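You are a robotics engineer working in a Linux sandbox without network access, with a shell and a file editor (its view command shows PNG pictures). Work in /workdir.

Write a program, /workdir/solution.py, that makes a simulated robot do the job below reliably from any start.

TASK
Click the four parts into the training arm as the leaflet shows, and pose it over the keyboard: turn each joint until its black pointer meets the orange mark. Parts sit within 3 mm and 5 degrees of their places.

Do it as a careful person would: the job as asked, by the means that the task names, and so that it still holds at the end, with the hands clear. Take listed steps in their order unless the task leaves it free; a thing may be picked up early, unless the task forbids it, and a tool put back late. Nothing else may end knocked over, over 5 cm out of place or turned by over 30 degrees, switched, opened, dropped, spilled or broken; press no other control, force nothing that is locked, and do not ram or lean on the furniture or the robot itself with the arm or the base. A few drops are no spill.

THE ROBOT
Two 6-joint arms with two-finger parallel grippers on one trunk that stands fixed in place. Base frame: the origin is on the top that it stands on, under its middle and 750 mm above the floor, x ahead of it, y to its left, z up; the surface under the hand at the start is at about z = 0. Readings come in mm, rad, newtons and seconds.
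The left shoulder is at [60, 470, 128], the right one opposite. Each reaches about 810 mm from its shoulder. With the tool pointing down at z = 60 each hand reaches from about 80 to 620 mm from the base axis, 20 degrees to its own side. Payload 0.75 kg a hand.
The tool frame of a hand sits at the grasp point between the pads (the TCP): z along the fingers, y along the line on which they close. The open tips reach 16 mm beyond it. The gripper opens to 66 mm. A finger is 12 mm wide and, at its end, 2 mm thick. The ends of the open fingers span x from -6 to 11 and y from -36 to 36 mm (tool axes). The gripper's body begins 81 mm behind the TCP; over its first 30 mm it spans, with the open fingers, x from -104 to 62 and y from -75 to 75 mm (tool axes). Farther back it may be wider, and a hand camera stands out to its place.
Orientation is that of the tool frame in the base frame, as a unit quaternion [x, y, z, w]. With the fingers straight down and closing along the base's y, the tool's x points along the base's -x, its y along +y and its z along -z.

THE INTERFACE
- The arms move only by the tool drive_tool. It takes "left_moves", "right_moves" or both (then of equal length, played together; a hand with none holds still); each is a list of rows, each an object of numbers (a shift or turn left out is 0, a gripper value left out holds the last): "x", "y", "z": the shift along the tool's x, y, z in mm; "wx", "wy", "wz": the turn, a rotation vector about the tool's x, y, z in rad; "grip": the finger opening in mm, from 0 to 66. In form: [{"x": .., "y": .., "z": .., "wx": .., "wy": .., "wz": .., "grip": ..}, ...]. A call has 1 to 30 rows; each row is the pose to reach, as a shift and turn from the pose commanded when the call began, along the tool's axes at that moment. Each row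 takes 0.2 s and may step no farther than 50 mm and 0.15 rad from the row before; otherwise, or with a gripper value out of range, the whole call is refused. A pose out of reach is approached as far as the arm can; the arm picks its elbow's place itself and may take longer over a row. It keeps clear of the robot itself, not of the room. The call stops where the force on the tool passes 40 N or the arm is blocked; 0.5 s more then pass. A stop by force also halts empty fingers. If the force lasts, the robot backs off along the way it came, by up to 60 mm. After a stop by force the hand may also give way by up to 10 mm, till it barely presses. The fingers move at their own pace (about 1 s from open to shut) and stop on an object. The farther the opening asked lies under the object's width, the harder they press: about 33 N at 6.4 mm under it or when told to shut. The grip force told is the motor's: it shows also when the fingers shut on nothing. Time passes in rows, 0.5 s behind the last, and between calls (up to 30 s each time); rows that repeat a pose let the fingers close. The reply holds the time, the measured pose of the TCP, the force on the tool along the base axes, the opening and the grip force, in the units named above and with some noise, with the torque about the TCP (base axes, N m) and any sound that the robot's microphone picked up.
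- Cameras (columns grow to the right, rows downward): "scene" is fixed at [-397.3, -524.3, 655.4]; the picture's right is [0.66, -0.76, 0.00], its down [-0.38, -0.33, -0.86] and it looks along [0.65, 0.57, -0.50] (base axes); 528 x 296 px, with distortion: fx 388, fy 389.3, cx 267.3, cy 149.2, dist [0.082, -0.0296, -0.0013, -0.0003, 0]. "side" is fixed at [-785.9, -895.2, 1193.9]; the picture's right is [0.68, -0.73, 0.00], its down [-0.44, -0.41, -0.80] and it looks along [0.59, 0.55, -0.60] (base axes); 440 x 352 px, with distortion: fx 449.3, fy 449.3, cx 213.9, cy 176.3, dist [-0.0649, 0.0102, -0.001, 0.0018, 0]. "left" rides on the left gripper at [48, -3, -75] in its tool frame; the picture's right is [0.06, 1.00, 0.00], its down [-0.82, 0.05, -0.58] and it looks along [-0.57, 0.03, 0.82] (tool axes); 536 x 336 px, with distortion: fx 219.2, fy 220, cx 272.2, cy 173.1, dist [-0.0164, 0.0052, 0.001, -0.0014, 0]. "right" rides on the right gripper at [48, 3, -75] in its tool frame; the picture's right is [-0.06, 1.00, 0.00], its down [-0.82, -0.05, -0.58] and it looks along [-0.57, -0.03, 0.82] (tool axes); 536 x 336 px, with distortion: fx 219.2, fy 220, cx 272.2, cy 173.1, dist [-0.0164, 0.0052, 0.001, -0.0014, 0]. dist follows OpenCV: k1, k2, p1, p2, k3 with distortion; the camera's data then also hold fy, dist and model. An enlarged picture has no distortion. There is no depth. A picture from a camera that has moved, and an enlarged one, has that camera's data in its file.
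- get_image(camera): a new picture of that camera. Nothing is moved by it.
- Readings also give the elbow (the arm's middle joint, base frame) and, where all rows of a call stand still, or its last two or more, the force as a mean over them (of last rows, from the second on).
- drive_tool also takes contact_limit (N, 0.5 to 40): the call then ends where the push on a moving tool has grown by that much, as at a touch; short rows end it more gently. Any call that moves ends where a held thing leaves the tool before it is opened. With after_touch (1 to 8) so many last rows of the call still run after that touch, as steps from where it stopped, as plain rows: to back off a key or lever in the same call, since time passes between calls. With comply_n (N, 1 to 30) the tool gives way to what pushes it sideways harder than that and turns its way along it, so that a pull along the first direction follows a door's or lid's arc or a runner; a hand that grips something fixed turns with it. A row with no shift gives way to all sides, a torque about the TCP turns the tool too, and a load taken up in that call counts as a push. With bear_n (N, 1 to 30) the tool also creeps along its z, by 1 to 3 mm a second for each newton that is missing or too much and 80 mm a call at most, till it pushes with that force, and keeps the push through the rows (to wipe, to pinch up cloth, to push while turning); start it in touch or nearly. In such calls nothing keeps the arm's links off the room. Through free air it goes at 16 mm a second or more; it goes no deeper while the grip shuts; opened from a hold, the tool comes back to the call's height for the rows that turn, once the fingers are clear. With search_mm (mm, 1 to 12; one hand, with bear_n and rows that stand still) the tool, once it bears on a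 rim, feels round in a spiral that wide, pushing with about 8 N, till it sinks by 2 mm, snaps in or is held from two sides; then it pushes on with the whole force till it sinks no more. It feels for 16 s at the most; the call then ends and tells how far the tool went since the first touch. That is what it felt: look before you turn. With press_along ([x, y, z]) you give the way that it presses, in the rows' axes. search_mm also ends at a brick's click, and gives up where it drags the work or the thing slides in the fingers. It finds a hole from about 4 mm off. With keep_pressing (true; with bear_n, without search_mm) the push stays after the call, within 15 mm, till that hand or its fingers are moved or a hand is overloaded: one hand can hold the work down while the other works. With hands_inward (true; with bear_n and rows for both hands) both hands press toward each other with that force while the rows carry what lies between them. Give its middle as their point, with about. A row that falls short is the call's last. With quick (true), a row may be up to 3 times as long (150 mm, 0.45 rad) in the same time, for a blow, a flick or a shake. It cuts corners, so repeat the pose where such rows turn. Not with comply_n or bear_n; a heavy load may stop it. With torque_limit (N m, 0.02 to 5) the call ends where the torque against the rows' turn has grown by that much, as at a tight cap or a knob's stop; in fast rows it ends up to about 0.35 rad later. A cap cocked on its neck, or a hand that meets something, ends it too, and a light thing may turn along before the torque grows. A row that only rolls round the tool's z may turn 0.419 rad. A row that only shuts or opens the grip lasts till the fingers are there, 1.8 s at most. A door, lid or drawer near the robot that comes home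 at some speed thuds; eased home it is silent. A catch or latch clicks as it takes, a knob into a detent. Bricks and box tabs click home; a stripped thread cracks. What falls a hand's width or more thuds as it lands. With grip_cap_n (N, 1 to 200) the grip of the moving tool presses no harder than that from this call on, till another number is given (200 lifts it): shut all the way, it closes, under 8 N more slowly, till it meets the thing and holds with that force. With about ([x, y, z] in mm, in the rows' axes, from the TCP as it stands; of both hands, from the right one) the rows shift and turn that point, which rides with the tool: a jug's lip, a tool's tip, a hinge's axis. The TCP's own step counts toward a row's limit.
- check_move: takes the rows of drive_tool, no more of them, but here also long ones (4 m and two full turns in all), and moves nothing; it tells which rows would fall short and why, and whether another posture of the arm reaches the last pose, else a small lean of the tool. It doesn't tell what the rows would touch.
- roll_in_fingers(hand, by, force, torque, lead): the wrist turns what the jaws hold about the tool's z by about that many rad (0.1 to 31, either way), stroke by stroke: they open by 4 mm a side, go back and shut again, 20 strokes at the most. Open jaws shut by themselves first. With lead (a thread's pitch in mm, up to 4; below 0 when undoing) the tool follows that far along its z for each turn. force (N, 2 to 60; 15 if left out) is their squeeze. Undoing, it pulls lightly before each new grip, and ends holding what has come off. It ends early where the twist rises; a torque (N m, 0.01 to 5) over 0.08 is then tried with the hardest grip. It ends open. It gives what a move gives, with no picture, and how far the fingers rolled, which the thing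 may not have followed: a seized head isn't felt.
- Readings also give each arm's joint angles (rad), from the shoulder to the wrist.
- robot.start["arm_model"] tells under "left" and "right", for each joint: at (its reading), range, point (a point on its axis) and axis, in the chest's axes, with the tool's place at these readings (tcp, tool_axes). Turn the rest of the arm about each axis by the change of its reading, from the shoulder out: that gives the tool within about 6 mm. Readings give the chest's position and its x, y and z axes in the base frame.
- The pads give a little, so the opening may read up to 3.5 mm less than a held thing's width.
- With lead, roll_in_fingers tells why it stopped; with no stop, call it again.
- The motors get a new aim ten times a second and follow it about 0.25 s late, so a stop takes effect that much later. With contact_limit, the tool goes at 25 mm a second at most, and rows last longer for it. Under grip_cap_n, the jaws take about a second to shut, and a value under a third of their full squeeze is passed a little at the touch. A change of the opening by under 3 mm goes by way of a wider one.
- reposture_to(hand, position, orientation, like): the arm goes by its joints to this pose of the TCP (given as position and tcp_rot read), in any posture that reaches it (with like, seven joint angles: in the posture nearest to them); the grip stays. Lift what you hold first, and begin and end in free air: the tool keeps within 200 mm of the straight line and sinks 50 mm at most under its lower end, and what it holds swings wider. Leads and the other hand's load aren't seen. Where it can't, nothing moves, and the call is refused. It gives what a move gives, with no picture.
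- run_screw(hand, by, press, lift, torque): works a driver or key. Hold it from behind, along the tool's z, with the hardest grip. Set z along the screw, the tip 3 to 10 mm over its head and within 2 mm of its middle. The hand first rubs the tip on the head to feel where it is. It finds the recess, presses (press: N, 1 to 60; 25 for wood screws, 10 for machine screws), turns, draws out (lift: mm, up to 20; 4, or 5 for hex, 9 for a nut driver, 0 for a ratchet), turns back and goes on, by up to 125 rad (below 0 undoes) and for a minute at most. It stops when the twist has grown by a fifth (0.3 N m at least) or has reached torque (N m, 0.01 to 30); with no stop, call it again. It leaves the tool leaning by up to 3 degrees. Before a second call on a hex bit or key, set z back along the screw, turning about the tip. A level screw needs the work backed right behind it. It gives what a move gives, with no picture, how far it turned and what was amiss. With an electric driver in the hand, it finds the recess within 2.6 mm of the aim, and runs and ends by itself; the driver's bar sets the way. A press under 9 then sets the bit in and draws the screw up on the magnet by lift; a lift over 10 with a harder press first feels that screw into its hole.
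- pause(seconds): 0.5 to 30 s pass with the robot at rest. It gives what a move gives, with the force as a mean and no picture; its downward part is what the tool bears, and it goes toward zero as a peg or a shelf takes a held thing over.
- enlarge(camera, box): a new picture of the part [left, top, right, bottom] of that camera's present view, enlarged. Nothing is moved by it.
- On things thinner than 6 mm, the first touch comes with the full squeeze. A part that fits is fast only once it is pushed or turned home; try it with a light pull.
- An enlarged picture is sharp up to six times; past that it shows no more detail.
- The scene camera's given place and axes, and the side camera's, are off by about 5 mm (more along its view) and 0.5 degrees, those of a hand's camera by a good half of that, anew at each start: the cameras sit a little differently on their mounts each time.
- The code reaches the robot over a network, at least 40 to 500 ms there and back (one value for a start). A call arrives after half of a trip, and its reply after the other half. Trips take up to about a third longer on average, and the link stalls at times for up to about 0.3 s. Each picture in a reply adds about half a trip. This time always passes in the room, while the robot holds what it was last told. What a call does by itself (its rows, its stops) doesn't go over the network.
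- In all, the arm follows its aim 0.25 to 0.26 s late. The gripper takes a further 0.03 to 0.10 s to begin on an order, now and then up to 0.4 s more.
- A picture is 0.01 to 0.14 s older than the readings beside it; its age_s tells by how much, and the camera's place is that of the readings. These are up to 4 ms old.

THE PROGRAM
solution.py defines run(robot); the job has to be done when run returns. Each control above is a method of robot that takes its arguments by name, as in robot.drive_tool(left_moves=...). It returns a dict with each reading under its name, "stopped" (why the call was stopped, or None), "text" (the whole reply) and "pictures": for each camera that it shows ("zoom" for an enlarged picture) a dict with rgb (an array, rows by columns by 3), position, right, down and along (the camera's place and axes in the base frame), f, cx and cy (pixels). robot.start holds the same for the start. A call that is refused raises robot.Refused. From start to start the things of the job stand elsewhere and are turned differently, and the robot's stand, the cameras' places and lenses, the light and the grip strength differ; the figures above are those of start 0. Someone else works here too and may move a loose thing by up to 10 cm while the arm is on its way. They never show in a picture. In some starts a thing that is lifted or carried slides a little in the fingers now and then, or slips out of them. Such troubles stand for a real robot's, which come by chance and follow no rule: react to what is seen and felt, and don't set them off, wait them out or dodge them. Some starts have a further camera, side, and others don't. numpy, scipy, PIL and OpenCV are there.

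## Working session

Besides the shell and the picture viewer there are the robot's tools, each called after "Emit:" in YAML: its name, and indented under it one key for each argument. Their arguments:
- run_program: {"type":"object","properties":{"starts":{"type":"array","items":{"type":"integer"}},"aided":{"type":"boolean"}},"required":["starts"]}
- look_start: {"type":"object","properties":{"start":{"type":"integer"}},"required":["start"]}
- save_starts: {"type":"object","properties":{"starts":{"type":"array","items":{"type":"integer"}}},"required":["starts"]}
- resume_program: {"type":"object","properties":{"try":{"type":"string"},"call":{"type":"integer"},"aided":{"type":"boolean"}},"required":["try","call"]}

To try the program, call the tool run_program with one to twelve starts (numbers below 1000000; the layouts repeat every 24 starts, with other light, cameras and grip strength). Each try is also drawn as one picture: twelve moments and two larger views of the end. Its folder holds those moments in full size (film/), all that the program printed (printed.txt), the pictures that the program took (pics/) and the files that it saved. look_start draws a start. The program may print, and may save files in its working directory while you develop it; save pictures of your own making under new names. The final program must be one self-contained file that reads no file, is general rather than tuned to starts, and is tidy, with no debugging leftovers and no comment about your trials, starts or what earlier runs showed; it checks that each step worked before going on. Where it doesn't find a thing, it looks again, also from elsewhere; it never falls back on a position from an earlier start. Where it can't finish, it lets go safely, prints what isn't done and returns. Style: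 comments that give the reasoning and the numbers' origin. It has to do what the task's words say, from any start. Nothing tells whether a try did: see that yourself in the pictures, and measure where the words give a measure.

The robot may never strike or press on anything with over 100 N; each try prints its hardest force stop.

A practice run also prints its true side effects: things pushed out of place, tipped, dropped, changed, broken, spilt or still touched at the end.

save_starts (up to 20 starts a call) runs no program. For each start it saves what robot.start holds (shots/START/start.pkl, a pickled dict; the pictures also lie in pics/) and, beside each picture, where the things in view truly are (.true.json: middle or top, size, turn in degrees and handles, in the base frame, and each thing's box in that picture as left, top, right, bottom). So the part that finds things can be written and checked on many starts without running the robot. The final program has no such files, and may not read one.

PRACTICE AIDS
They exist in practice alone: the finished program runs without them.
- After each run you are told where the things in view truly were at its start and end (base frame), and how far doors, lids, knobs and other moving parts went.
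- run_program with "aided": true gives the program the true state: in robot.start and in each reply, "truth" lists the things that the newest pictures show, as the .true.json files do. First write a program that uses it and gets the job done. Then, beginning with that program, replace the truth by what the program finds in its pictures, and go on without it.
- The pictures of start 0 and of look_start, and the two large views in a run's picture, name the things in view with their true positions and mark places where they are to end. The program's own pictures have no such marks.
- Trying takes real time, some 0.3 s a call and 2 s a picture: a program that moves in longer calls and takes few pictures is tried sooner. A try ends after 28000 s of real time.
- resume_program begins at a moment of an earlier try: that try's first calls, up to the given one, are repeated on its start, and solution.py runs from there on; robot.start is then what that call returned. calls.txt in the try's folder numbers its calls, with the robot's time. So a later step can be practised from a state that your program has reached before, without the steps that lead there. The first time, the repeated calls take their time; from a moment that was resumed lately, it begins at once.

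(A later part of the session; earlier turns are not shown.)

```bash
cd /workdir; ls; wc -l src/*.py; cat mk.sh; cat src/10_geom.py src/20_arm.py
```

```text
a1.py
a2.py
a3.py
a4.py
a5.py
ana.py
b1.py
b2.py
b3.py
b4.py
b5.py
b6.py
b7.py
b8.py
c1.py
c2.py
c3.py
cal.pkl
cal2.pkl
dev.py
dev_old.py
e1.py
e10.py
e11.py
e12.py
e13.py
e14.py
e15.py
e16.py
e17.py
e2.py
e20.py
e21.py
e3.py
e30.py
e4.py
e5.py
e6.py
e7.py
e8.py
e9.py
ed.py
err.pkl
kin.py
last.sh
lay.py
lg.sh
mc.py
meas.pkl
mk.sh
mont.py
ob.py
odd.sh
oj.py
ov.py
pics
runs
selfc.pkl
shots
solution.py
src
src_043
start0
t.py
t1.py
t2.py
t3.py
t4.py
t5.py
t6.py
tools_sum.py
v
vl.py
xlib.py
   70 src/10_geom.py
  140 src/20_arm.py
  287 src/25_vision.py
   85 src/30_things.py
   76 src/35_parts.py
  146 src/50_hand.py
  391 src/60_bench.py
  415 src/70_job.py
   22 src/90_run.py
 1632 total
#!/bin/bash
cd /workdir; cat src/*.py dev.py $1 > solution.py
from contextlib import contextmanager, suppress
from copy import copy
from itertools import product

import cv2
import numpy as np
from scipy.optimize import least_squares
from scipy.spatial import ConvexHull
from scipy.spatial.transform import Rotation

inv, norm = np.linalg.inv, np.linalg.norm


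class Stuck(Exception):
    """A step that can't be done or can't be confirmed."""


# ---------------------------------------------------------------------------------------------
# Geometry. Poses are 4 x 4 matrices, lengths are mm.
# ---------------------------------------------------------------------------------------------

def frame(axes=np.eye(3), origin=(0, 0, 0)):
    T = np.eye(4)
    T[:3, :3], T[:3, 3] = axes, origin
    return T


def shift(x=0., y=0., z=0.):
    return frame(origin=(x, y, z))


def turn(axis, degrees):
    c, s = np.cos(np.radians(degrees)), np.sin(np.radians(degrees))
    i, j = {"x": (1, 2), "y": (2, 0), "z": (0, 1)}[axis]
    T = np.eye(4)
    T[i, i], T[i, j], T[j, i], T[j, j] = c, -s, s, c
    return T


def screw(six):
    """The pose for a shift and a rotation vector (rad)."""
    return frame(cv2.Rodrigues(np.array(six[3:], float))[0], six[:3])


def unscrew(T):
    return np.r_[T[:3, 3], Rotation.from_matrix(T[:3, :3]).as_rotvec()]


def apply(T, points):
    return np.asarray(points, float) @ T[:3, :3].T + T[:3, 3]


def between(A, B, share):
    return A @ screw(unscrew(inv(A) @ B) * share)


def apart(A, B):
    """How far two poses are from each other: mm and degrees."""
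    d = unscrew(inv(A) @ B)
    return norm(d[:3]), np.degrees(norm(d[3:]))


def heading(T):
    return np.degrees(np.arctan2(T[1, 0], T[0, 0]))


def pointing(point, yaw, lean=0.):
    """A tool pose, fingers down. The camera is on the side that `yaw` points away from; a positive
    lean swings it over the fingertips (at 30 degrees it looks straight down on them)."""
    return shift(*point) @ turn("z", yaw) @ turn("y", 180 + lean)


# ---------------------------------------------------------------------------------------------
# The robot's arms: kinematics, and their bulk as a set of balls.
# Joint order: heading of the arm, shoulder, elbow, forearm roll, wrist bend, tool roll.
# ---------------------------------------------------------------------------------------------

UPPER_ARM, FOREARM, WRIST_TO_TCP = 305.9, 300., 200.    # from robot.start["arm_model"]
CRANK = np.arctan2(60, 300)                             # the upper arm is bent forward by 60 mm
# The joints' ranges, less room for the error of the readings. The wrist stays bent, away from
# its singular pose, and the elbow stays short of straight.
JOINT_LOW = np.array([-2.9, -1.7, .42, -2.9, .3, -2.93])
JOINT_HIGH = np.array([2.9, 1.15, 2.9, 2.9, 2.1, 2.93])
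TIP = np.array([2.5, 0, 16])                            # between the fingertips, in tool axes
FLANGE = np.array([[0, 0, 1.], [0, 1, 0], [-1, 0, 0]])  # tool axes in the last link's axes


def forward(joints, shoulder):
    """Tool poses, elbows and wrists for rows of joint angles; `shoulder` is the pose of the arm's root."""
    q = np.atleast_2d(joints)
    out = np.c_[np.cos(q[:, 0]), np.sin(q[:, 0]), np.zeros(len(q))]
    lean = (q[:, 1] + CRANK)[:, None]
    elbow = UPPER_ARM * (np.sin(lean) * out + np.cos(lean) * [0, 0, 1])
    fore = Rotation.from_euler("ZY", np.c_[q[:, 0], q[:, 1] + q[:, 2] - np.pi / 2]).as_matrix()
    wrist = elbow + FOREARM * fore[:, :, 0]
    T = np.tile(np.eye(4), (len(q), 1, 1))
    T[:, :3, :3] = fore @ Rotation.from_euler("XYX", q[:, 3:]).as_matrix() @ FLANGE
    T[:, :3, 3] = wrist + WRIST_TO_TCP * T[:, :3, 2]
    return shoulder @ T, apply(shoulder, elbow), apply(shoulder, wrist)


def inverse(poses, shoulder):
    """Joint angles, elbow up, for tool poses. Out of reach, the arm comes out straight."""
    T = inv(shoulder) @ np.reshape(poses, (-1, 4, 4))
    d = T[:, :3, 3] - WRIST_TO_TCP * T[:, :3, 2]
    head, flat = np.arctan2(d[:, 1], d[:, 0]), np.hypot(d[:, 0], d[:, 1])
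    far = np.clip(norm(d, axis=1), 20, UPPER_ARM + FOREARM)
    spread = (UPPER_ARM ** 2 + far ** 2 - FOREARM ** 2) / (2 * UPPER_ARM * far)
    lean = np.arctan2(flat, d[:, 2]) - np.arccos(np.clip(spread, -1, 1))
    dip = np.arctan2(UPPER_ARM * np.cos(lean) - d[:, 2], flat - UPPER_ARM * np.sin(lean))
    fore = Rotation.from_euler("ZY", np.c_[head, dip]).as_matrix()
    G = fore.transpose(0, 2, 1) @ T[:, :3, :3] @ FLANGE.T
    return np.c_[head, lean - CRANK, dip - lean + CRANK + np.pi / 2,
                 np.arctan2(G[:, 1, 0], -G[:, 2, 0]), np.arccos(np.clip(G[:, 0, 0], -1, 1)),
                 np.arctan2(G[:, 0, 1], G[:, 0, 2])]


def in_range(joints):
    return np.all((joints > JOINT_LOW) & (joints < JOINT_HIGH), axis=-1)


def gripper_balls(opening):
    """Rows of x, y, z, radius in tool axes. A finger is a V that widens by 0.3 mm a side and
    thickens by 0.47 mm for each mm from its tip. The other balls are 4 mm fatter than the part."""
    balls = []
    for side in (-1, 1):
        for back in (3, 9, 17, 27, 40, 56, 74):
            r = min(1.5 + .235 * back, 15)
            for edge in (-1, 1):
                balls.append((2.5 + edge * max(5 + .3 * back - r, 3), side * (opening / 2 + r - .5), 16 - back, r))
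        balls += [(x, side * y, -97, 25) for x in (-7, 7) for y in (20, 42, 62)]    # the rail
    balls += [(40, 0, -90, 15), (57, 0, -86, 18),                                   # the camera
              (-48, 0, -135, 22), (-86, 0, -131, 33),                               # its bracket
              (-5, 0, -135, 34), (0, 0, -168, 34), (0, 0, -200, 36)]                # the motors
    return np.array(balls, float)


class Solid:
    """A box, or with `drum` a cylinder along its y, that the arms keep clear of."""

    def __init__(self, name, pose, low, high, drum=False):
        low, high = np.array(low, float), np.array(high, float)
        self.name, self.drum, self.half = name, drum, (high - low) / 2
        self.pose = pose @ shift(*(low + high) / 2)
        self.back = inv(self.pose)

    def distance(self, points):
        """How far outside these points are; below 0 inside."""
        local = np.abs(self.back[:3, :3] @ np.reshape(points, (-1, 3)).T + self.back[:3, 3:])
        if self.drum:
            local[0], local[2] = np.hypot(local[0], local[2]), 0
        over = local - self.half[:, None]
        return (norm(np.maximum(over, 0), axis=0) + np.minimum(over.max(axis=0), 0)).reshape(np.shape(points)[:-1])


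def clearance(joints, shoulder, tool_balls, solids):
    """For each row of joint angles, the gap between the arm and the nearest solid."""
    T, elbow, wrist = forward(joints, shoulder)
    tool = tool_balls[:, :3] @ T[:, :3, :3].transpose(0, 2, 1) + T[:, None, :3, 3]
    links = [a[:, None] + np.arange(first, 7)[:, None] / 7 * (b - a)[:, None]     # the upper arm's outer part, the forearm
             for a, b, first in ((shoulder[None, :3, 3], elbow, 4), (elbow, wrist, 0))]
    points = np.concatenate([tool] + links, axis=1)
    radii = np.r_[tool_balls[:, 3], [34] * 3, 40, [34] * 6]
    # Right over the shoulder the wrist has no clear heading, and the robot may choose another one.
    off_axis = norm((wrist - shoulder[:3, 3])[:, :2], axis=1) - 75
    return np.min([off_axis] + [(solid.distance(points) - radii).min(axis=1) for solid in solids], axis=0)


JOINT_REACH = np.array([450, 450, 400, 200, 220, 110.])     # mm of the hand's way for one rad


def joint_line(a, b, step):
    count = int(norm((b - a) * JOINT_REACH) / step) + 1
    return a + np.linspace(0, 1, count + 1)[1:, None] * (b - a)


def find_way(start, goal, gap_of, rng):
    """Corners of a free way in joint space, by two growing trees. It keeps 25 mm from everything,
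    or less if it must; near its ends it keeps what those have."""
    ends = np.array([start, goal])
    end_gaps = gap_of(ends) - 2

    def free(a, b, margin):
        q = joint_line(a, b, 12)
        way = norm((q[:, None] - ends) * JOINT_REACH, axis=2)
        return np.all(gap_of(q) >= np.minimum(margin, (end_gaps + .08 * way).min(axis=1)))

    for margin in (25, 15, 8):
        if free(start, goal, margin):
            return [start, goal]
        trees = [[[start]], [[goal]]]
        for tries in range(500):
            grow, other = trees[tries % 2], trees[1 - tries % 2]
            aim = start + rng.random() * (goal - start) + rng.normal(size=6) * [.3, .4, .4, .3, .4, .6]
            aim = np.clip(aim, JOINT_LOW, JOINT_HIGH)
            stem = min(grow, key=lambda way: norm((way[-1] - aim) * JOINT_REACH))
            aim = stem[-1] + (aim - stem[-1]) * min(1, 160 / norm((aim - stem[-1]) * JOINT_REACH))
            if not free(stem[-1], aim, margin):
                continue
            grow.append(stem + [aim])
            meet = min(other, key=lambda way: norm((way[-1] - aim) * JOINT_REACH))
            if free(aim, meet[-1], margin):
                way = (grow[-1] + meet[::-1])[::-1 if tries % 2 else 1]
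                corners = [way[0]]
                while len(way) > 1:
                    skip = next(k for k in range(len(way) - 1, 0, -1) if k == 1 or free(way[0], way[k], margin))
                    way = way[skip:]
                    corners.append(way[0])
                return corners
    return None
```

```bash
cd /workdir; cat src/25_vision.py src/30_things.py
```

```text
# ---------------------------------------------------------------------------------------------
# Seeing. A thing is a list of convex shapes; its pose is found by laying their outlines on the
# edges in one picture or several.
# ---------------------------------------------------------------------------------------------

def ramp(value, zero, one):
    return np.clip((value - zero) / (one - zero), 0, 1)


def likeness(rgb, colour):
    """How much pixels look like a colour of the kit, 0 to 1. Log ratios of the channels stay the
    same in light and shade: (red, blue) against green is about (.35, -.2) for the desk, (1.5, 0)
    for red, (.7, -1) for orange, (.2, -1.4) for yellow, (-.8, -.7) for green, (.4, .65) for purple."""
    log = np.log(rgb + 10.)
    red, blue = log[..., 0] - log[..., 1], log[..., 2] - log[..., 1]
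    if colour == "bright":
        return ramp(log[..., 2], 2.3, 5.6)
    if colour == "any":
        return np.ones_like(red)
    if colour == "red":
        return ramp(red, .75, 1.1)
    if colour == "orange":
        return ramp(red, .4, .55) * ramp(blue, -.45, -.7)
    if colour == "yellow":
        return ramp(blue, -.65, -.95) * ramp(red, .55, .42)
    if colour == "yellowish":       # a thin line of yellow, blurred with what lies round it
        return ramp(-blue - np.abs(red), .2, .45)
    if colour == "green":
        return ramp(red, -.2, -.45) * ramp(blue, -.1, -.25)
    if colour == "purple":
        return ramp(blue, .12, .35) * ramp(red, -.05, .1)
    plain = ramp(red, .3, .15) * ramp(red, -.3, -.15) * ramp(blue, .3, .15) * ramp(blue, -.7, -.45)
    if colour == "white":
        return plain * ramp(rgb[..., 1], 40, 255)
    if colour == "black":
        return .5 * plain * ramp(rgb[..., 1], 170, 10) + .5 * ramp(log[..., 0], 5.2, 3.)
    return plain


def block(low, high, bevel=0.):
    """The corners of a box, with rounded edges if there is a bevel."""
    corners = np.array(np.meshgrid(*zip(np.add(low, bevel), np.subtract(high, bevel)))).reshape(3, -1).T
    if not bevel:
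        return corners
    outward = np.array(np.meshgrid((0, 1), (0, 1), (0, 1))).reshape(3, -1).T[1:]
    outward = outward / norm(outward, axis=1, keepdims=True)
    return np.vstack([c + bevel * outward * np.sign(c - corners.mean(axis=0)) for c in corners])


def lathe(*rings):
    """Points of a round body about z, from pairs of radius and height."""
    a = np.linspace(0, 2 * np.pi, 36, endpoint=False)
    return np.vstack([np.c_[r * np.cos(a), r * np.sin(a), np.full(36, z)] for r, z in rings])


class Shape:
    """The hull of some points. Its outline is sought where it has a colour: that colour lies
    inside the outline, or round it for a `hole`. A flat shape hides nothing."""

    def __init__(self, points, colour=None, hole=False):
        self.points, self.colour, self.hole = np.array(points, float), colour, hole
        self.planes = None
        if np.linalg.matrix_rank(self.points - self.points[0], 1e-3) == 3:
            self.planes = np.unique(ConvexHull(self.points).equations.round(5), axis=0)

    def hides(self, eye, points):
        if self.planes is None:
            return np.zeros(len(points), bool)
        outside = points @ self.planes[:, :3].T + self.planes[:, 3] + .25   # what lies on it shows
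        rate = (eye - points) @ self.planes[:, :3].T + 1e-9
        cross = -outside / rate
        return np.where(rate < 0, cross, 0).max(axis=1) < np.where(rate > 0, cross, 1).min(axis=1)


def facing_shapes(shapes, pose):
    """All but the labels on the far side of the body (the first shape); the pose is in the camera's frame."""
    return [shape for shape in shapes if shape.planes is not None
            or not shapes[0].hides(inv(pose)[:3, 3], shape.points.mean(axis=0, keepdims=True))[0]]


class Picture:
    """An enlarged picture of a hand's camera, with the readings that belong to it."""

    def __init__(self, shot, hand):
        self.rgb = cv2.GaussianBlur(np.float32(shot["rgb"] * hand.gains), (0, 0), .7)
        self.f, self.centre = shot["f"], np.array([shot["cx"], shot["cy"]])
        self.size = np.array(self.rgb.shape[1::-1])
        self.hand, self.readings, self.opening = hand, hand.joints - hand.offsets, hand.opening
        self.riders = [(finger_shapes(hand.opening), np.eye(4))]        # in tool axes
        if hand.part:
            self.riders.append((unsought(hand.part.shapes), hand.hold))

    @property
    def camera(self):
        return forward(self.readings + self.hand.offsets, self.hand.shoulder)[0][0] @ self.hand.mount

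    def facing(self, things):
        """Things (pairs of shapes and pose) in the camera's frame, and what rides on the hand."""
        return [(shapes, back @ pose) for group, back in ((things, inv(self.camera)), (self.riders, inv(self.hand.mount)))
                for shapes, pose in group]

    def project(self, points):
        """Pixels of points in the camera's frame."""
        return self.centre + self.f * points[..., :2] / np.maximum(points[..., 2:], 1)

    def shows(self, pixels, border=4):
        return np.all((pixels > border) & (pixels < self.size - 1 - border), axis=-1)

    def sample(self, pixels):
        """Colours at a table of pixels."""
        u, v = np.float32(pixels).transpose(2, 0, 1)
        return cv2.remap(self.rgb, u, v, cv2.INTER_LINEAR, borderMode=cv2.BORDER_REPLICATE)

    def outline(self, shape, pose, step=4.):
        """Points along a shape's outline, in its own frame, and the way out in the picture."""
        seen = apply(pose, shape.points)
        if seen[:, 2].min() < 5:
            return np.zeros((0, 3)), np.zeros((0, 2))
        pixels = self.project(seen)
        a = cv2.convexHull(np.float32(pixels), returnPoints=False).ravel()
        b = np.roll(a, -1)
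        side = pixels[b] - pixels[a]
        length = norm(side, axis=1) + 1e-9
        ends = np.cumsum(length)
        edge_on = cv2.contourArea(np.float32(pixels[a])) < 2 * ends[-1]     # under 4 pixels wide
        way = np.arange(step / 2, 0 if edge_on else ends[-1], step)
        k = np.searchsorted(ends, way)
        back = ((ends[k] - way) / length[k])[:, None]
        out = side[k, ::-1] * [1, -1] / length[k, None]
        return back * shape.points[a[k]] + (1 - back) * shape.points[b[k]], -out if shape.hole else out

    def colour_at(self, points, colour, hiding=()):
        """How much points of the room look like a colour, and which of them show."""
        seen = apply(inv(self.camera), points).reshape(-1, 3)
        shown = self.visible(seen, self.facing(hiding))
        u, v = np.int32(np.round(self.project(seen[shown]))).T
        like = np.zeros(len(seen))
        like[shown] = likeness(self.rgb[v, u], colour)
        return like.reshape(np.shape(points)[:-1]), shown.reshape(np.shape(points)[:-1])

    def visible(self, points, things, but=None):
        """Which points (camera's frame) show, among things given as pairs of shapes and pose."""
        shown = self.shows(self.project(points))
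        for shapes, pose in things:
            back = inv(pose)
            for shape in shapes:
                if shape is not but and shown.any():
                    shown[shown] = ~shape.hides(back[:3, 3], apply(back, points[shown]))
        return shown

    def edges(self, pixels, out, colour, reach):
        """For each pixel, how far along `out` the colour ends, and how clear that edge is."""
        steps = np.arange(-reach - 4, reach + 4.1, .5)
        rgb = self.sample(pixels[:, None] + steps[:, None] * out[:, None])
        like, root = likeness(rgb, colour), np.sqrt(rgb)
        slope = norm(root[:, 6:-10] - root[:, 10:-6], axis=2)
        change = .3 if colour == "any" else np.maximum(like[:, 3:-13] - like[:, 13:-3], 0)
        score = np.sqrt(change) * slope / (slope + 1.5)
        rows = np.arange(len(pixels))[:, None]
        best = np.argmax(score * np.exp(-.3 * (steps[8:-8] / reach) ** 2), axis=1)[:, None]
        # The edge lies where the two colours are mixed half and half.
        near = rgb[rows, best + np.arange(2, 15)]
        jump = near[:, :2].mean(axis=1) - near[:, -2:].mean(axis=1)
        fall = np.maximum(np.einsum("nsc,nc->ns", near[:, :-1] - near[:, 1:], jump), 0) ** 2 + 1e-9
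        fine = fall @ np.arange(-2.75, 2.8, .5) / fall.sum(axis=1)
        return steps[8 + best[:, 0]] + fine, ramp(score[rows, best][:, 0], .05, .3)


def fit(scene, start, spread, reaches=(12, 6, 3, 2), centre=None):
    """The numbers for which scene(numbers), a list of pictures with their things (shapes, and pose
    in the camera's frame), matches best. `spread` says how far they may lie from `centre` (the
    start, if there is none). Gives the numbers and the share of the outlines that was found."""
    x, spread = np.array(start, float), np.array(spread, float)
    centre = x.copy() if centre is None else np.array(centre, float)
    share = 0.
    for reach in reaches:
        found = []
        for i, (picture, things) in enumerate(scene(x)):
            for j, (shapes, pose) in enumerate(things):
                for shape in (shape for shape in facing_shapes(shapes, pose) if shape.colour):
                    points, out = picture.outline(shape, pose)
                    shown = picture.visible(apply(pose, points), things, shape)
                    if shown.any():
                        points, out = points[shown], out[shown]
                        pixels = picture.project(apply(pose, points))
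                        way, clear = picture.edges(pixels, out, shape.colour, reach)
                        found.append((i, j, points, out, pixels + way[:, None] * out, clear))
        if not found:
            return x, 0.

        def misses(x):
            views = scene(x)
            return np.concatenate([np.sum((views[i][0].project(apply(views[i][1][j][1], points)) - edge) * out, axis=1)
                                   for i, j, points, out, edge, _ in found])

        clear = np.concatenate([f[-1] for f in found])
        miss, scale = misses(x), max(reach / 4, .6)
        slopes = np.array([misses(x + d) - miss for d in np.diag(spread * 1e-3)]).T * 1e3
        step = np.zeros(len(x))
        for sweep in range(6):
            # Neighbouring edge points err together, so ten of them count as one of half a pixel.
            weight = clear / (1 + ((miss + slopes @ step) / (scale * (1 + 4 * .4 ** sweep))) ** 2) / (7 * scale ** 2)
            step = -np.linalg.solve(slopes.T * weight @ slopes + np.eye(len(x)),
                                    slopes.T @ (weight * miss) + (x - centre) / spread)
        x = x + step * spread
        share = np.mean(clear * (np.abs(misses(x)) < 1.5))
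    return x, share


def unsought(shapes):
    """The same shapes, only to hide others."""
    shapes = [copy(shape) for shape in shapes]
    for shape in shapes:
        shape.colour = None
    return shapes


CELL = 3.       # mm, of the maps of the desk


def desk_map(pictures, hiding, height, measure):
    """A level over the desk as the pictures show it: the cells' places, the mean of measure(rgb)
    over the pictures in which no `hiding` thing (shapes and pose) is in the way, and their number."""
    cells = np.stack(np.meshgrid(np.arange(-90, 640, CELL), np.arange(-330, 560, CELL), height, indexing="ij"),
                     axis=-1)[:, :, 0]
    total, count = np.zeros((2,) + cells.shape[:2], np.float32)
    for picture in pictures:
        seen = apply(inv(picture.camera), cells)
        shown = picture.visible(seen.reshape(-1, 3), picture.facing(hiding)).reshape(count.shape)
        if shown.any():
            total[shown] += measure(picture.sample(picture.project(seen))[shown])
            count += shown
    return cells, total / np.maximum(count, 1), count


def find_slab(cells, evidence, half, yaws):
    """Where a rectangle lies on a map of evidence for (above 0) and against it: pose and merit."""
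    steps = np.arange(-60, 61) * CELL
    around = np.stack(np.meshgrid(steps, steps, 0, indexing="ij"), axis=-1)[:, :, 0]
    best = None, -np.inf
    for yaw in yaws:
        beyond = (np.abs(apply(turn("z", -yaw), around)[..., :2]) - half).max(axis=-1)
        stencil = np.float32(beyond < -3) - ((beyond > 3) & (beyond < 25))
        merit = cv2.filter2D(np.float32(evidence), -1, stencil, borderType=cv2.BORDER_CONSTANT)
        merit /= np.abs(stencil).sum()
        if merit.max() > best[1]:
            best = shift(*cells.reshape(-1, 3)[merit.argmax(), :2]) @ turn("z", yaw), merit.max()
    return best


def stencils(picture, shapes, pose, scale):
    """How a thing would show (pose in the camera's frame) in the picture scaled down: a mask for
    each colour, one for the thing with a rim round it, and where their corner lies."""
    eye, shapes = inv(pose)[:3, 3], facing_shapes(shapes, pose)
    outlines = [picture.project(apply(pose, shape.points)) * scale for shape in shapes]
    corner = np.floor(np.vstack(outlines).min(axis=0)) - 7
    canvas = np.zeros(np.int32(np.vstack(outlines).max(axis=0) - corner + 8)[::-1], np.uint8)
    middles = [shape.points.mean(axis=0) for shape in shapes]
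    for k in sorted(range(len(shapes)), key=lambda k: (shapes[k].planes is None, -norm(middles[k] - eye))):
        cv2.fillConvexPoly(canvas, cv2.convexHull(np.int32((outlines[k] - corner) * 8)), k + 1, shift=3)
    masks = {colour: np.float32(np.isin(canvas, [k + 1 for k, s in enumerate(shapes) if s.colour == colour]))
             for colour in {shape.colour for shape in shapes} - {None, "any"}}
    return masks, cv2.dilate(canvas, np.ones((11, 11))) > 0, corner


def match(pictures, shapes, poses, middle, shifts):
    """Of these poses, each with any of these shifts, the one whose colours the pictures bear out
    best. The bright colours count threefold: shadows and other things are black too."""
    merit = np.zeros((len(poses), len(shifts)))
    for picture in pictures:
        back = inv(picture.camera)
        scale = min(1., apply(back @ poses[0], middle)[2] / picture.f)     # a pixel to the mm
        rgb = cv2.resize(picture.rgb, None, fx=scale, fy=scale, interpolation=cv2.INTER_AREA)
        likes = {shape.colour: np.float32(likeness(rgb, shape.colour)) for shape in shapes}
        for k, pose in enumerate(poses):
            masks, window, corner = stencils(picture, shapes, back @ pose, scale)
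            at = picture.project(apply(back, apply(pose, middle) + np.r_[[[0, 0, 0]], shifts])) * scale
            u, v = np.int32(np.round(at[1:] - at[0] + corner)).T + np.array(window.shape[::-1])[:, None] // 2
            inside = (u >= 0) & (u < rgb.shape[1]) & (v >= 0) & (v < rgb.shape[0])
            for colour, mask in masks.items():
                stencil = np.float32((mask - mask[window].mean()) * window)
                answer = cv2.filter2D(likes[colour], -1, stencil / (norm(stencil) + 1e-6))[v[inside], u[inside]]
                merit[k, inside] += answer * np.abs(answer) * (1 if colour == "black" else 3)
    k, j = np.unravel_index(merit.argmax(), merit.shape)
    return shift(*shifts[j]) @ poses[k]


# ---------------------------------------------------------------------------------------------
# The kit, measured in enlarged pictures. The plate's frame lies on the desk under the plate's
# middle, with x toward the keyboard; a part's frame lies under its foot.
# ---------------------------------------------------------------------------------------------

PLATE_TOP = 26.
TURRET_AT = 22.                         # the turret's axis, ahead of the plate's middle
SHOULDER_HEIGHT, UPPER_LINK, FORE_LINK = 100., 130., 120.
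END_TOP, SOCKET_AT, HOLE_AT = 10.5, 54., 82.     # on the end piece, from the wrist's axis
JOINTS = ("turret", "shoulder", "elbow", "wrist")
SCALES = ((-45, 135), (-30, 75), (-75, 45), (-75, 75))      # degrees; the dials have a tick every 15


def patch(x, y, half_x, half_y, z):
    return block((x - half_x, y - half_y, z), (x + half_x, y + half_y, z))[::2]


def finger_shapes(opening, colour=None):
    """The outline of the last 36 mm is sought; the rest only hides things."""
    def section(side, back):
        inner, outer = side * (opening / 2 + .3), side * (opening / 2 + 1.3 + .45 * back)
        return [(x, y, 16 - back) for x, y in ((-2.6 - .16 * back, inner), (7.6 + .31 * back, inner),
                                               (-2.6 - .2 * back, outer), (7.6 + .2 * back, outer))]
    return [Shape(section(side, a) + section(side, b), tint)
            for side in (-1, 1) for a, b, tint in ((0, 36, colour), (30, 85, None))]


def link_shapes(x, half):
    """A fork, a beam and the drum of the next joint."""
    drum = apply(shift(x) @ turn("x", 90), lathe((23.3, -16.2), (23.9, -15.6), (23.9, 15.6), (23.3, 16.2)))
    return FORK + [Shape(block((38, -half, -half), (x - 20, half, half))), Shape(drum, "purple")]


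FORK = [Shape(block((-9, y - 1.5, -9), (30, y + 1.5, 9))) for y in (-19.5, 19.5)] + \
       [Shape(block((29, -20.5, -12), (37, 20.5, 12)))]
PLATE = [Shape(patch(0, 0, 74.15, 74.15, PLATE_TOP), "white"),
         Shape(patch(-50, 36, 14.45, 25.45, PLATE_TOP), "white", hole=True),
         Shape(patch(-50, -42, 8.45, 15.45, PLATE_TOP), "white", hole=True)]
PLATE_BODY = [Shape(block((-74, -74, 0), (74, 74, PLATE_TOP)))]
END_PIECE = FORK + [Shape([p + (x, y, 0) for x in (42.5, 93) for y in (-11, 11)
                           for p in lathe((3, -END_TOP), (3, END_TOP))[::3]], "purple"),
                    Shape(patch(SOCKET_AT, 0, 6.45, 6.45, END_TOP), "bright", hole=True),
                    Shape(apply(shift(HOLE_AT), lathe((4.45, END_TOP))), "bright", hole=True)]
LINKS = [[Shape(lathe((32.9, 26.6), (32.9, 40.6), (31.9, 41.6)), "purple"), Shape(block((-14, -14, 42), (14, 14, 80))),
          Shape(apply(shift(z=SHOULDER_HEIGHT), link_shapes(0, 1)[-1].points), "purple")],
         link_shapes(UPPER_LINK, 14), link_shapes(FORE_LINK, 12), END_PIECE]


def link_frames(plate, angles):
    """Frames of turret, upper link, fore link and end piece: y along the joint, x along the link."""
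    turret = plate @ shift(TURRET_AT) @ turn("z", angles[0])
    upper = turret @ shift(z=SHOULDER_HEIGHT) @ turn("y", angles[1] - 90)
    fore = upper @ shift(UPPER_LINK) @ turn("y", angles[2] + 90)
    return turret, upper, fore, fore @ shift(FORE_LINK) @ turn("y", angles[3])


def training_arm_solids(plate, angles):
    turret, upper, fore, end = link_frames(plate, angles)
    solids = [Solid("plate", plate, (-75, -75, 0), (75, 75, PLATE_TOP)),
              Solid("turret", turret @ turn("x", 90), (-33, 26, -33), (33, 42, 33), drum=True),
              Solid("turret", turret, (-15, -15, 40), (15, 15, 80))]
    for name, link, length, half in (("upper link", upper, 110, 14), ("fore link", fore, 100, 12),
                                     ("end piece", end, 97, 12)):
        solids += [Solid(name, link, (-24, -22, -24), (24, 22, 24), drum=True),
                   Solid(name, link, (0, -22, -half - 1), (40, 22, half + 1)),
                   Solid(name, link, (40, -half - 1, -half), (length, half + 1, half))]
    return solids


def furniture_solids(plate):
    """Room left for what else is on this bench, from the plate, and for the robot's own mast."""
    base = np.eye(4)
    return [Solid("desk", base, (-900, -1500, -100), (1500, 1500, 0)),
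            Solid("keyboard", plate, (256, -240, 0), (440, 240, 34)),
            Solid("cables", plate, (215, -365, 0), (440, -295, 40)),
            Solid("monitor", plate, (400, -260, 0), (600, 260, 520)),
            Solid("computer", plate, (195, -490, 0), (600, -360, 350)),
            Solid("mouse", plate @ shift(125, -265) @ turn("z", -8), (-58, -32, 0), (58, 32, 39)),
            Solid("leaflet", plate @ shift(95, -495, 115) @ turn("y", -54), (-145, -185, -8), (145, 185, 22)),
            Solid("leaflet", plate, (95, -680, 0), (185, -313, 115)),
            Solid("fans", plate, (110, 300, 0), (300, 450, 90)),
            Solid("mast", base @ turn("x", 90), (-55, 0, -55), (55, 110, 55), drum=True),
            Solid("mast", base @ turn("y", -14), (-28, -50, 100), (28, 50, 700))]
```

```bash
cd /workdir; cat src/35_parts.py src/50_hand.py
```

```text
RACK = [Shape(block((-124.6, -34.5, 0), (124.6, 34.5, 17)), "plain"),
        Shape(apply(shift(100), lathe((8, 17), (8, 80))))]      # the tube that the stylus stands in


def solids_of(name, shapes, pose):
    return [Solid(name, pose, shape.points.min(axis=0), shape.points.max(axis=0))
            for shape in shapes if shape.planes is not None]


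class Part:
    """colour: the bright one that tells it from other things. middle: the height of what is looked at.
    rests: the ways it may lie. holds: where the fingertips go (a height on its axis, how far they
    reach past that, the frame whose y they close along, the width there).
    seat: its place on the plate or, if `on_end`, on the end piece. depth: how far it goes
    in. turns: the turns that leave it the same."""

    def __init__(self, name, shapes, colour, middle, rests, holds, on_end, seat, depth, turns, most_lean):
        self.name, self.shapes, self.colour, self.middle = name, shapes, colour, np.array([0, 0, middle])
        self.on_end, self.seat, self.depth, self.most_lean = on_end, seat, depth, most_lean
        self.turns = [turn("z", degrees) for degrees in turns]
        self.skin = np.vstack([shape.points for shape in shapes])
        self.top = np.array([0, 0, self.skin[:, 2].max()])
        self.rests = [self.resting(rest) for rest in rests]
        grasps = [(shift(z=z) @ across @ turn("y", lean) @ turn("z", flip) @ shift(-TIP[0], 0, past - TIP[2]), width)
                  for z, past, across, width in holds for lean in range(0, 360, 5) for flip in (0, 180)]
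        self.grasps, self.widths = map(np.array, zip(*grasps))
        self.points = np.vstack([list(product(*map(np.linspace, shape.points.min(axis=0), shape.points.max(axis=0),
                                                   (2, 2, 4)))) for shape in shapes if shape.planes is not None])
        self.pose = None        # where it was last seen lying
        self.lost = True        # it has to be looked for, near that pose first
        self.seated = self.clicked = False
        self.doubts = np.zeros(len(self.grasps))    # what a grasp costs extra since one like it has failed

    def resting(self, turned):
        """Its pose when it is turned like this and lies on the desk with its middle over the origin."""
        pose = turned @ shift(*-self.middle)
        return shift(z=-apply(pose, self.skin)[:, 2].min()) @ pose

    def signs(self, rgb):
        """What gives it away from afar. The battery is mostly black, like much else here, and its
        stripe is two pixels wide, so that counts many times over."""
        if self.shapes[-1].planes is None:
            return 6 * likeness(rgb, "yellowish") + .3 * ramp(likeness(rgb, "black"), .15, .45)
        return likeness(rgb, self.colour)


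def kit():
    """The four parts in the leaflet's order. Every socket leaves 0.5 mm a side."""
    upright, along_x, along_z = np.eye(4), turn("z", 90), turn("x", 90)
    all_round = [turn("z", degrees) for degrees in range(0, 180, 15)]
    radio = Part("radio receiver",
                 [Shape(block((-15, -7.9, 0), (15, 7.9, 34.5), 1.5), "green"),
                  Shape(lathe((2.7, 34.5), (1.9, 50)), "black")], "green", 18,
                 [upright, turn("x", 90), turn("y", 90)],
                 [(25, 6, along_x, 30), (18, 3, along_x, 30), (20, 5, upright, 16)],
                 False, shift(-50, -42, PLATE_TOP - 12) @ turn("z", 90), 12, (0, 180), 42)
    battery = Part("battery pack",
                   [Shape(block((-24.8, -13.7, 0), (24.8, 13.7, 36.3), 1.6), "black")] +
                   [Shape(block((-24, y, 27.6), (24, y, 35))[:4], "yellow") for y in (-13.8, 13.8)], "yellow", 18,
                   [upright, turn("x", 90), turn("y", 90), turn("x", 180)],
                   [(25, 6, along_x, 50), (18, 5, along_x, 50), (18, 5, upright, 28), (18, 5, along_z, 36)],
                   False, shift(-50, 36, PLATE_TOP - 12) @ turn("z", 90), 12, (0, 180), 42)
    lamp = Part("signal lamp",
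                [Shape(block((-5.9, -5.9, 0), (5.9, 5.9, 10), .6), "black"), Shape(lathe((9.8, 10), (9.8, 18.4)), "black"),
                 Shape(lathe((8.9, 18.4), (8.9, 26.5), (8.5, 29.2), (5, 31)), "red")], "red", 18,
                [upright, turn("y", 90), turn("x", 180)], [(15.5, 3.5, across, 19.5) for across in all_round],
                True, shift(SOCKET_AT, 0, END_TOP - 10), 10, range(0, 360, 90), 16)
    stylus = Part("stylus",
                  [Shape(lathe((1.6, 0), (3.9, 9), (3.9, 60.7)), "any"),
                   Shape(lathe((7.54, 60.7), (7.54, 84.6), (7, 85.8)), "yellow")], "yellow", 73,
                  [shift(z=0), turn("y", 86)], [(69, 3.5, across, 15) for across in all_round],
                  True, shift(HOLE_AT, 0, END_TOP - 61.5), 61.5, range(0, 360, 30), 65)
    stylus.rests[0] = shift(z=20)       # it stands only in the rack's tube
    return radio, battery, lamp, stylus


# ---------------------------------------------------------------------------------------------
# Moving a hand. Poses are true ones: the joints' readings, put right by their offsets.
# ---------------------------------------------------------------------------------------------

ROW_KEYS = ("x", "y", "z", "wx", "wy", "wz")


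class Hand:
    def __init__(self, robot, name):
        self.robot, self.name, self.rng = robot, name, np.random.default_rng(0)
        start = robot.start
        self.told_shoulder = shift(*np.add(start["arm_model"][name]["point"][1], start["chest position"]))
        self.shoulder, self.offsets = self.told_shoulder, np.zeros(6)
        self.spare = 15.                    # mm more room that it gets as long as it isn't calibrated
        self.gains = np.ones(3)             # the white balance of its camera
        # The arm's own pedestal and column, with the room that check_move shows the robot to keep round them.
        foot = shift(*self.shoulder[:2, 3]) @ turn("x", 90)
        self.foot = [Solid("foot", foot, (-r, 0, -r), (r, top, r), drum=True) for r, top in ((122, 97), (68, 198))]
        self.part = self.hold = self.width = None       # what it holds, its pose in tool axes and its width
        self.snaps = 0                      # how many the microphone has heard
        self.note(start)
        self.lens = robot.get_image(camera=name)["pictures"][name]
        axes = Rotation.from_matrix(np.c_[self.lens["right"], self.lens["down"], self.lens["along"]])
        self.mount = self.told_mount = inv(self.read) @ frame(axes.as_matrix(), self.lens["position"])

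    def note(self, reply):
        self.read = frame(Rotation.from_quat(reply[self.name + "_tcp_rot"]).as_matrix(),
                          reply[self.name + "_position"])
        self.opening = reply[self.name + "_grip_width"]
        self.force = np.array(reply[self.name + "_ft_force"])
        self.snaps += "snap" in reply.get("text", "")
        self.reply = reply
        return reply

    @property
    def joints(self):
        return inverse(self.read, self.told_shoulder)[0] + self.offsets

    @property
    def pose(self):
        return forward(self.joints, self.shoulder)[0][0]

    def gaps(self, joints, solids, opening=None):
        balls = gripper_balls(self.opening if opening is None else opening)
        if self.part:
            balls = np.r_[balls, np.insert(apply(self.hold, self.part.points), 3, 1., axis=1)]
        return clearance(joints, self.shoulder, balls, solids + self.foot) - self.spare

    def room(self, poses, solids, opening=None):
        """The gap at each of these tool poses; far below 0 where the arm can't take it."""
        joints = inverse(poses, self.shoulder)
        room, able = np.full(len(joints), -100.), in_range(joints)
        if able.any():
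            room[able] = self.gaps(joints[able], solids, opening)
        return room

    def bulk(self):
        """This arm as the other one has to keep clear of it."""
        _, elbow, wrist = forward(self.joints, self.shoulder)
        ends = np.r_[elbow, wrist, self.shoulder[None, :3, 3]]
        return [Solid("arm", self.pose, (-130, -100, -240), (90, 100, 30)),
                Solid("arm", np.eye(4), ends.min(axis=0) - 45, ends.max(axis=0) + 45)]

    def drive(self, joints, grip=None, **options):
        """One call through rows of true joint angles. The rows count from the present reading, so
        what the command is ahead of the soft arm stays as it is."""
        rows = []
        for T in forward(np.asarray(joints) - self.offsets, self.told_shoulder)[0]:
            rows.append(dict(zip(ROW_KEYS, map(float, unscrew(inv(self.read) @ T)))))
            if grip is not None:
                rows[-1]["grip"] = float(grip)
        try:
            reply = self.note(self.robot.drive_tool(**{self.name + "_moves": rows}, **options))
        except self.robot.Refused as refusal:
            raise Stuck("a move was refused: %s" % refusal)
        if reply["stopped"] and not options:
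            raise Stuck("the %s arm was stopped: %s" % (self.name, reply["stopped"]))
        return reply

    def follow(self, corners, grip=None):
        """Along a way in joint space, in calls that turn the tool by less than half a turn. False if
        the robot holds back on the way, as it does to keep clear of itself."""
        rows = [corners[0]]
        for corner in corners[1:]:
            for q in joint_line(rows[-1], corner, 4):
                mm, degrees = apart(*forward([rows[-1], q], self.shoulder)[0])
                if mm > 30 or degrees > 5.5:
                    rows.append(q)
            rows += [corner] * 2            # the arm follows late and would cut the corner
        for first in range(0, len(rows) - 1, 18):      # each call begins by catching up with the last one
            these = rows[first:first + 19]
            self.drive(these, grip)
            mm, degrees = apart(self.pose, forward(these[-1], self.shoulder)[0][0])
            if mm > 30 or degrees > 6:
                return False
        return True

    def go(self, goal, solids, grip=None):
        """Round the solids to a pose; False if there is no way."""
        joints, opening = inverse(goal, self.shoulder)[0], max(self.opening, grip or 0)
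        way = in_range(joints) and find_way(self.joints, joints, lambda q: self.gaps(q, solids, opening), self.rng)
        return bool(way) and self.follow(way, grip)

    def line(self, goal, step=20., grip=None, rest=0, **options):
        """Straight to a pose, `step` mm a row, then `rest` rows that stand still."""
        start = self.pose
        mm, degrees = apart(start, goal)
        count = min(int(max(mm / step, degrees / 5)) + 1, 30 - rest)
        poses = [between(start, goal, (k + 1) / count) for k in range(count)] + [goal] * rest
        return self.drive(inverse(poses, self.shoulder), grip, **options)

    def settle(self, goal, within=1.5, step=10., tries=4):
        """To a pose by the readings. Friction leaves the arm up to 5 mm short, so each call adds
        what is still missing."""
        for _ in range(tries):
            self.line(goal, step, rest=1)
            if apart(self.pose, goal)[0] < within:
                return

    def lower(self, point, goal, within=1., step=3.):
        """Bring a point of the tool down to a place, or till a part snaps in. The tool isn't turned
        and never sent back up: either would wind up the command against friction and then let go
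        with a jump."""
        snaps = self.snaps
        for _ in range(12):
            miss = goal - apply(self.pose, point)
            if self.snaps > snaps or norm(miss[:2]) < within and miss[2] > -within / 2:
                return
            self.line(shift(*miss[:2], min(miss[2], 0)) @ self.pose, step, rest=1)
        if norm(miss) > 7:
            raise Stuck("the hand doesn't get down to its place")

    def fingers(self, opening, **options):
        return self.note(self.robot.drive_tool(**{self.name + "_moves": [{"grip": float(opening)}] * 2}, **options))

    def picture(self, point, zoom):
        """An enlarged picture round a point."""
        seen = apply(inv(self.pose @ self.mount), point)
        size = np.array(self.lens["rgb"].shape[1::-1])
        half = size / zoom / 2
        middle = [self.lens["cx"], self.lens["cy"]] + self.lens["f"] * seen[:2] / max(seen[2], 1)
        middle = np.clip(middle, half, size - half)
        reply = self.robot.enlarge(camera=self.name, box=[float(v) for v in np.r_[middle - half, middle + half]])
        return Picture(reply["pictures"]["zoom"], self)
```

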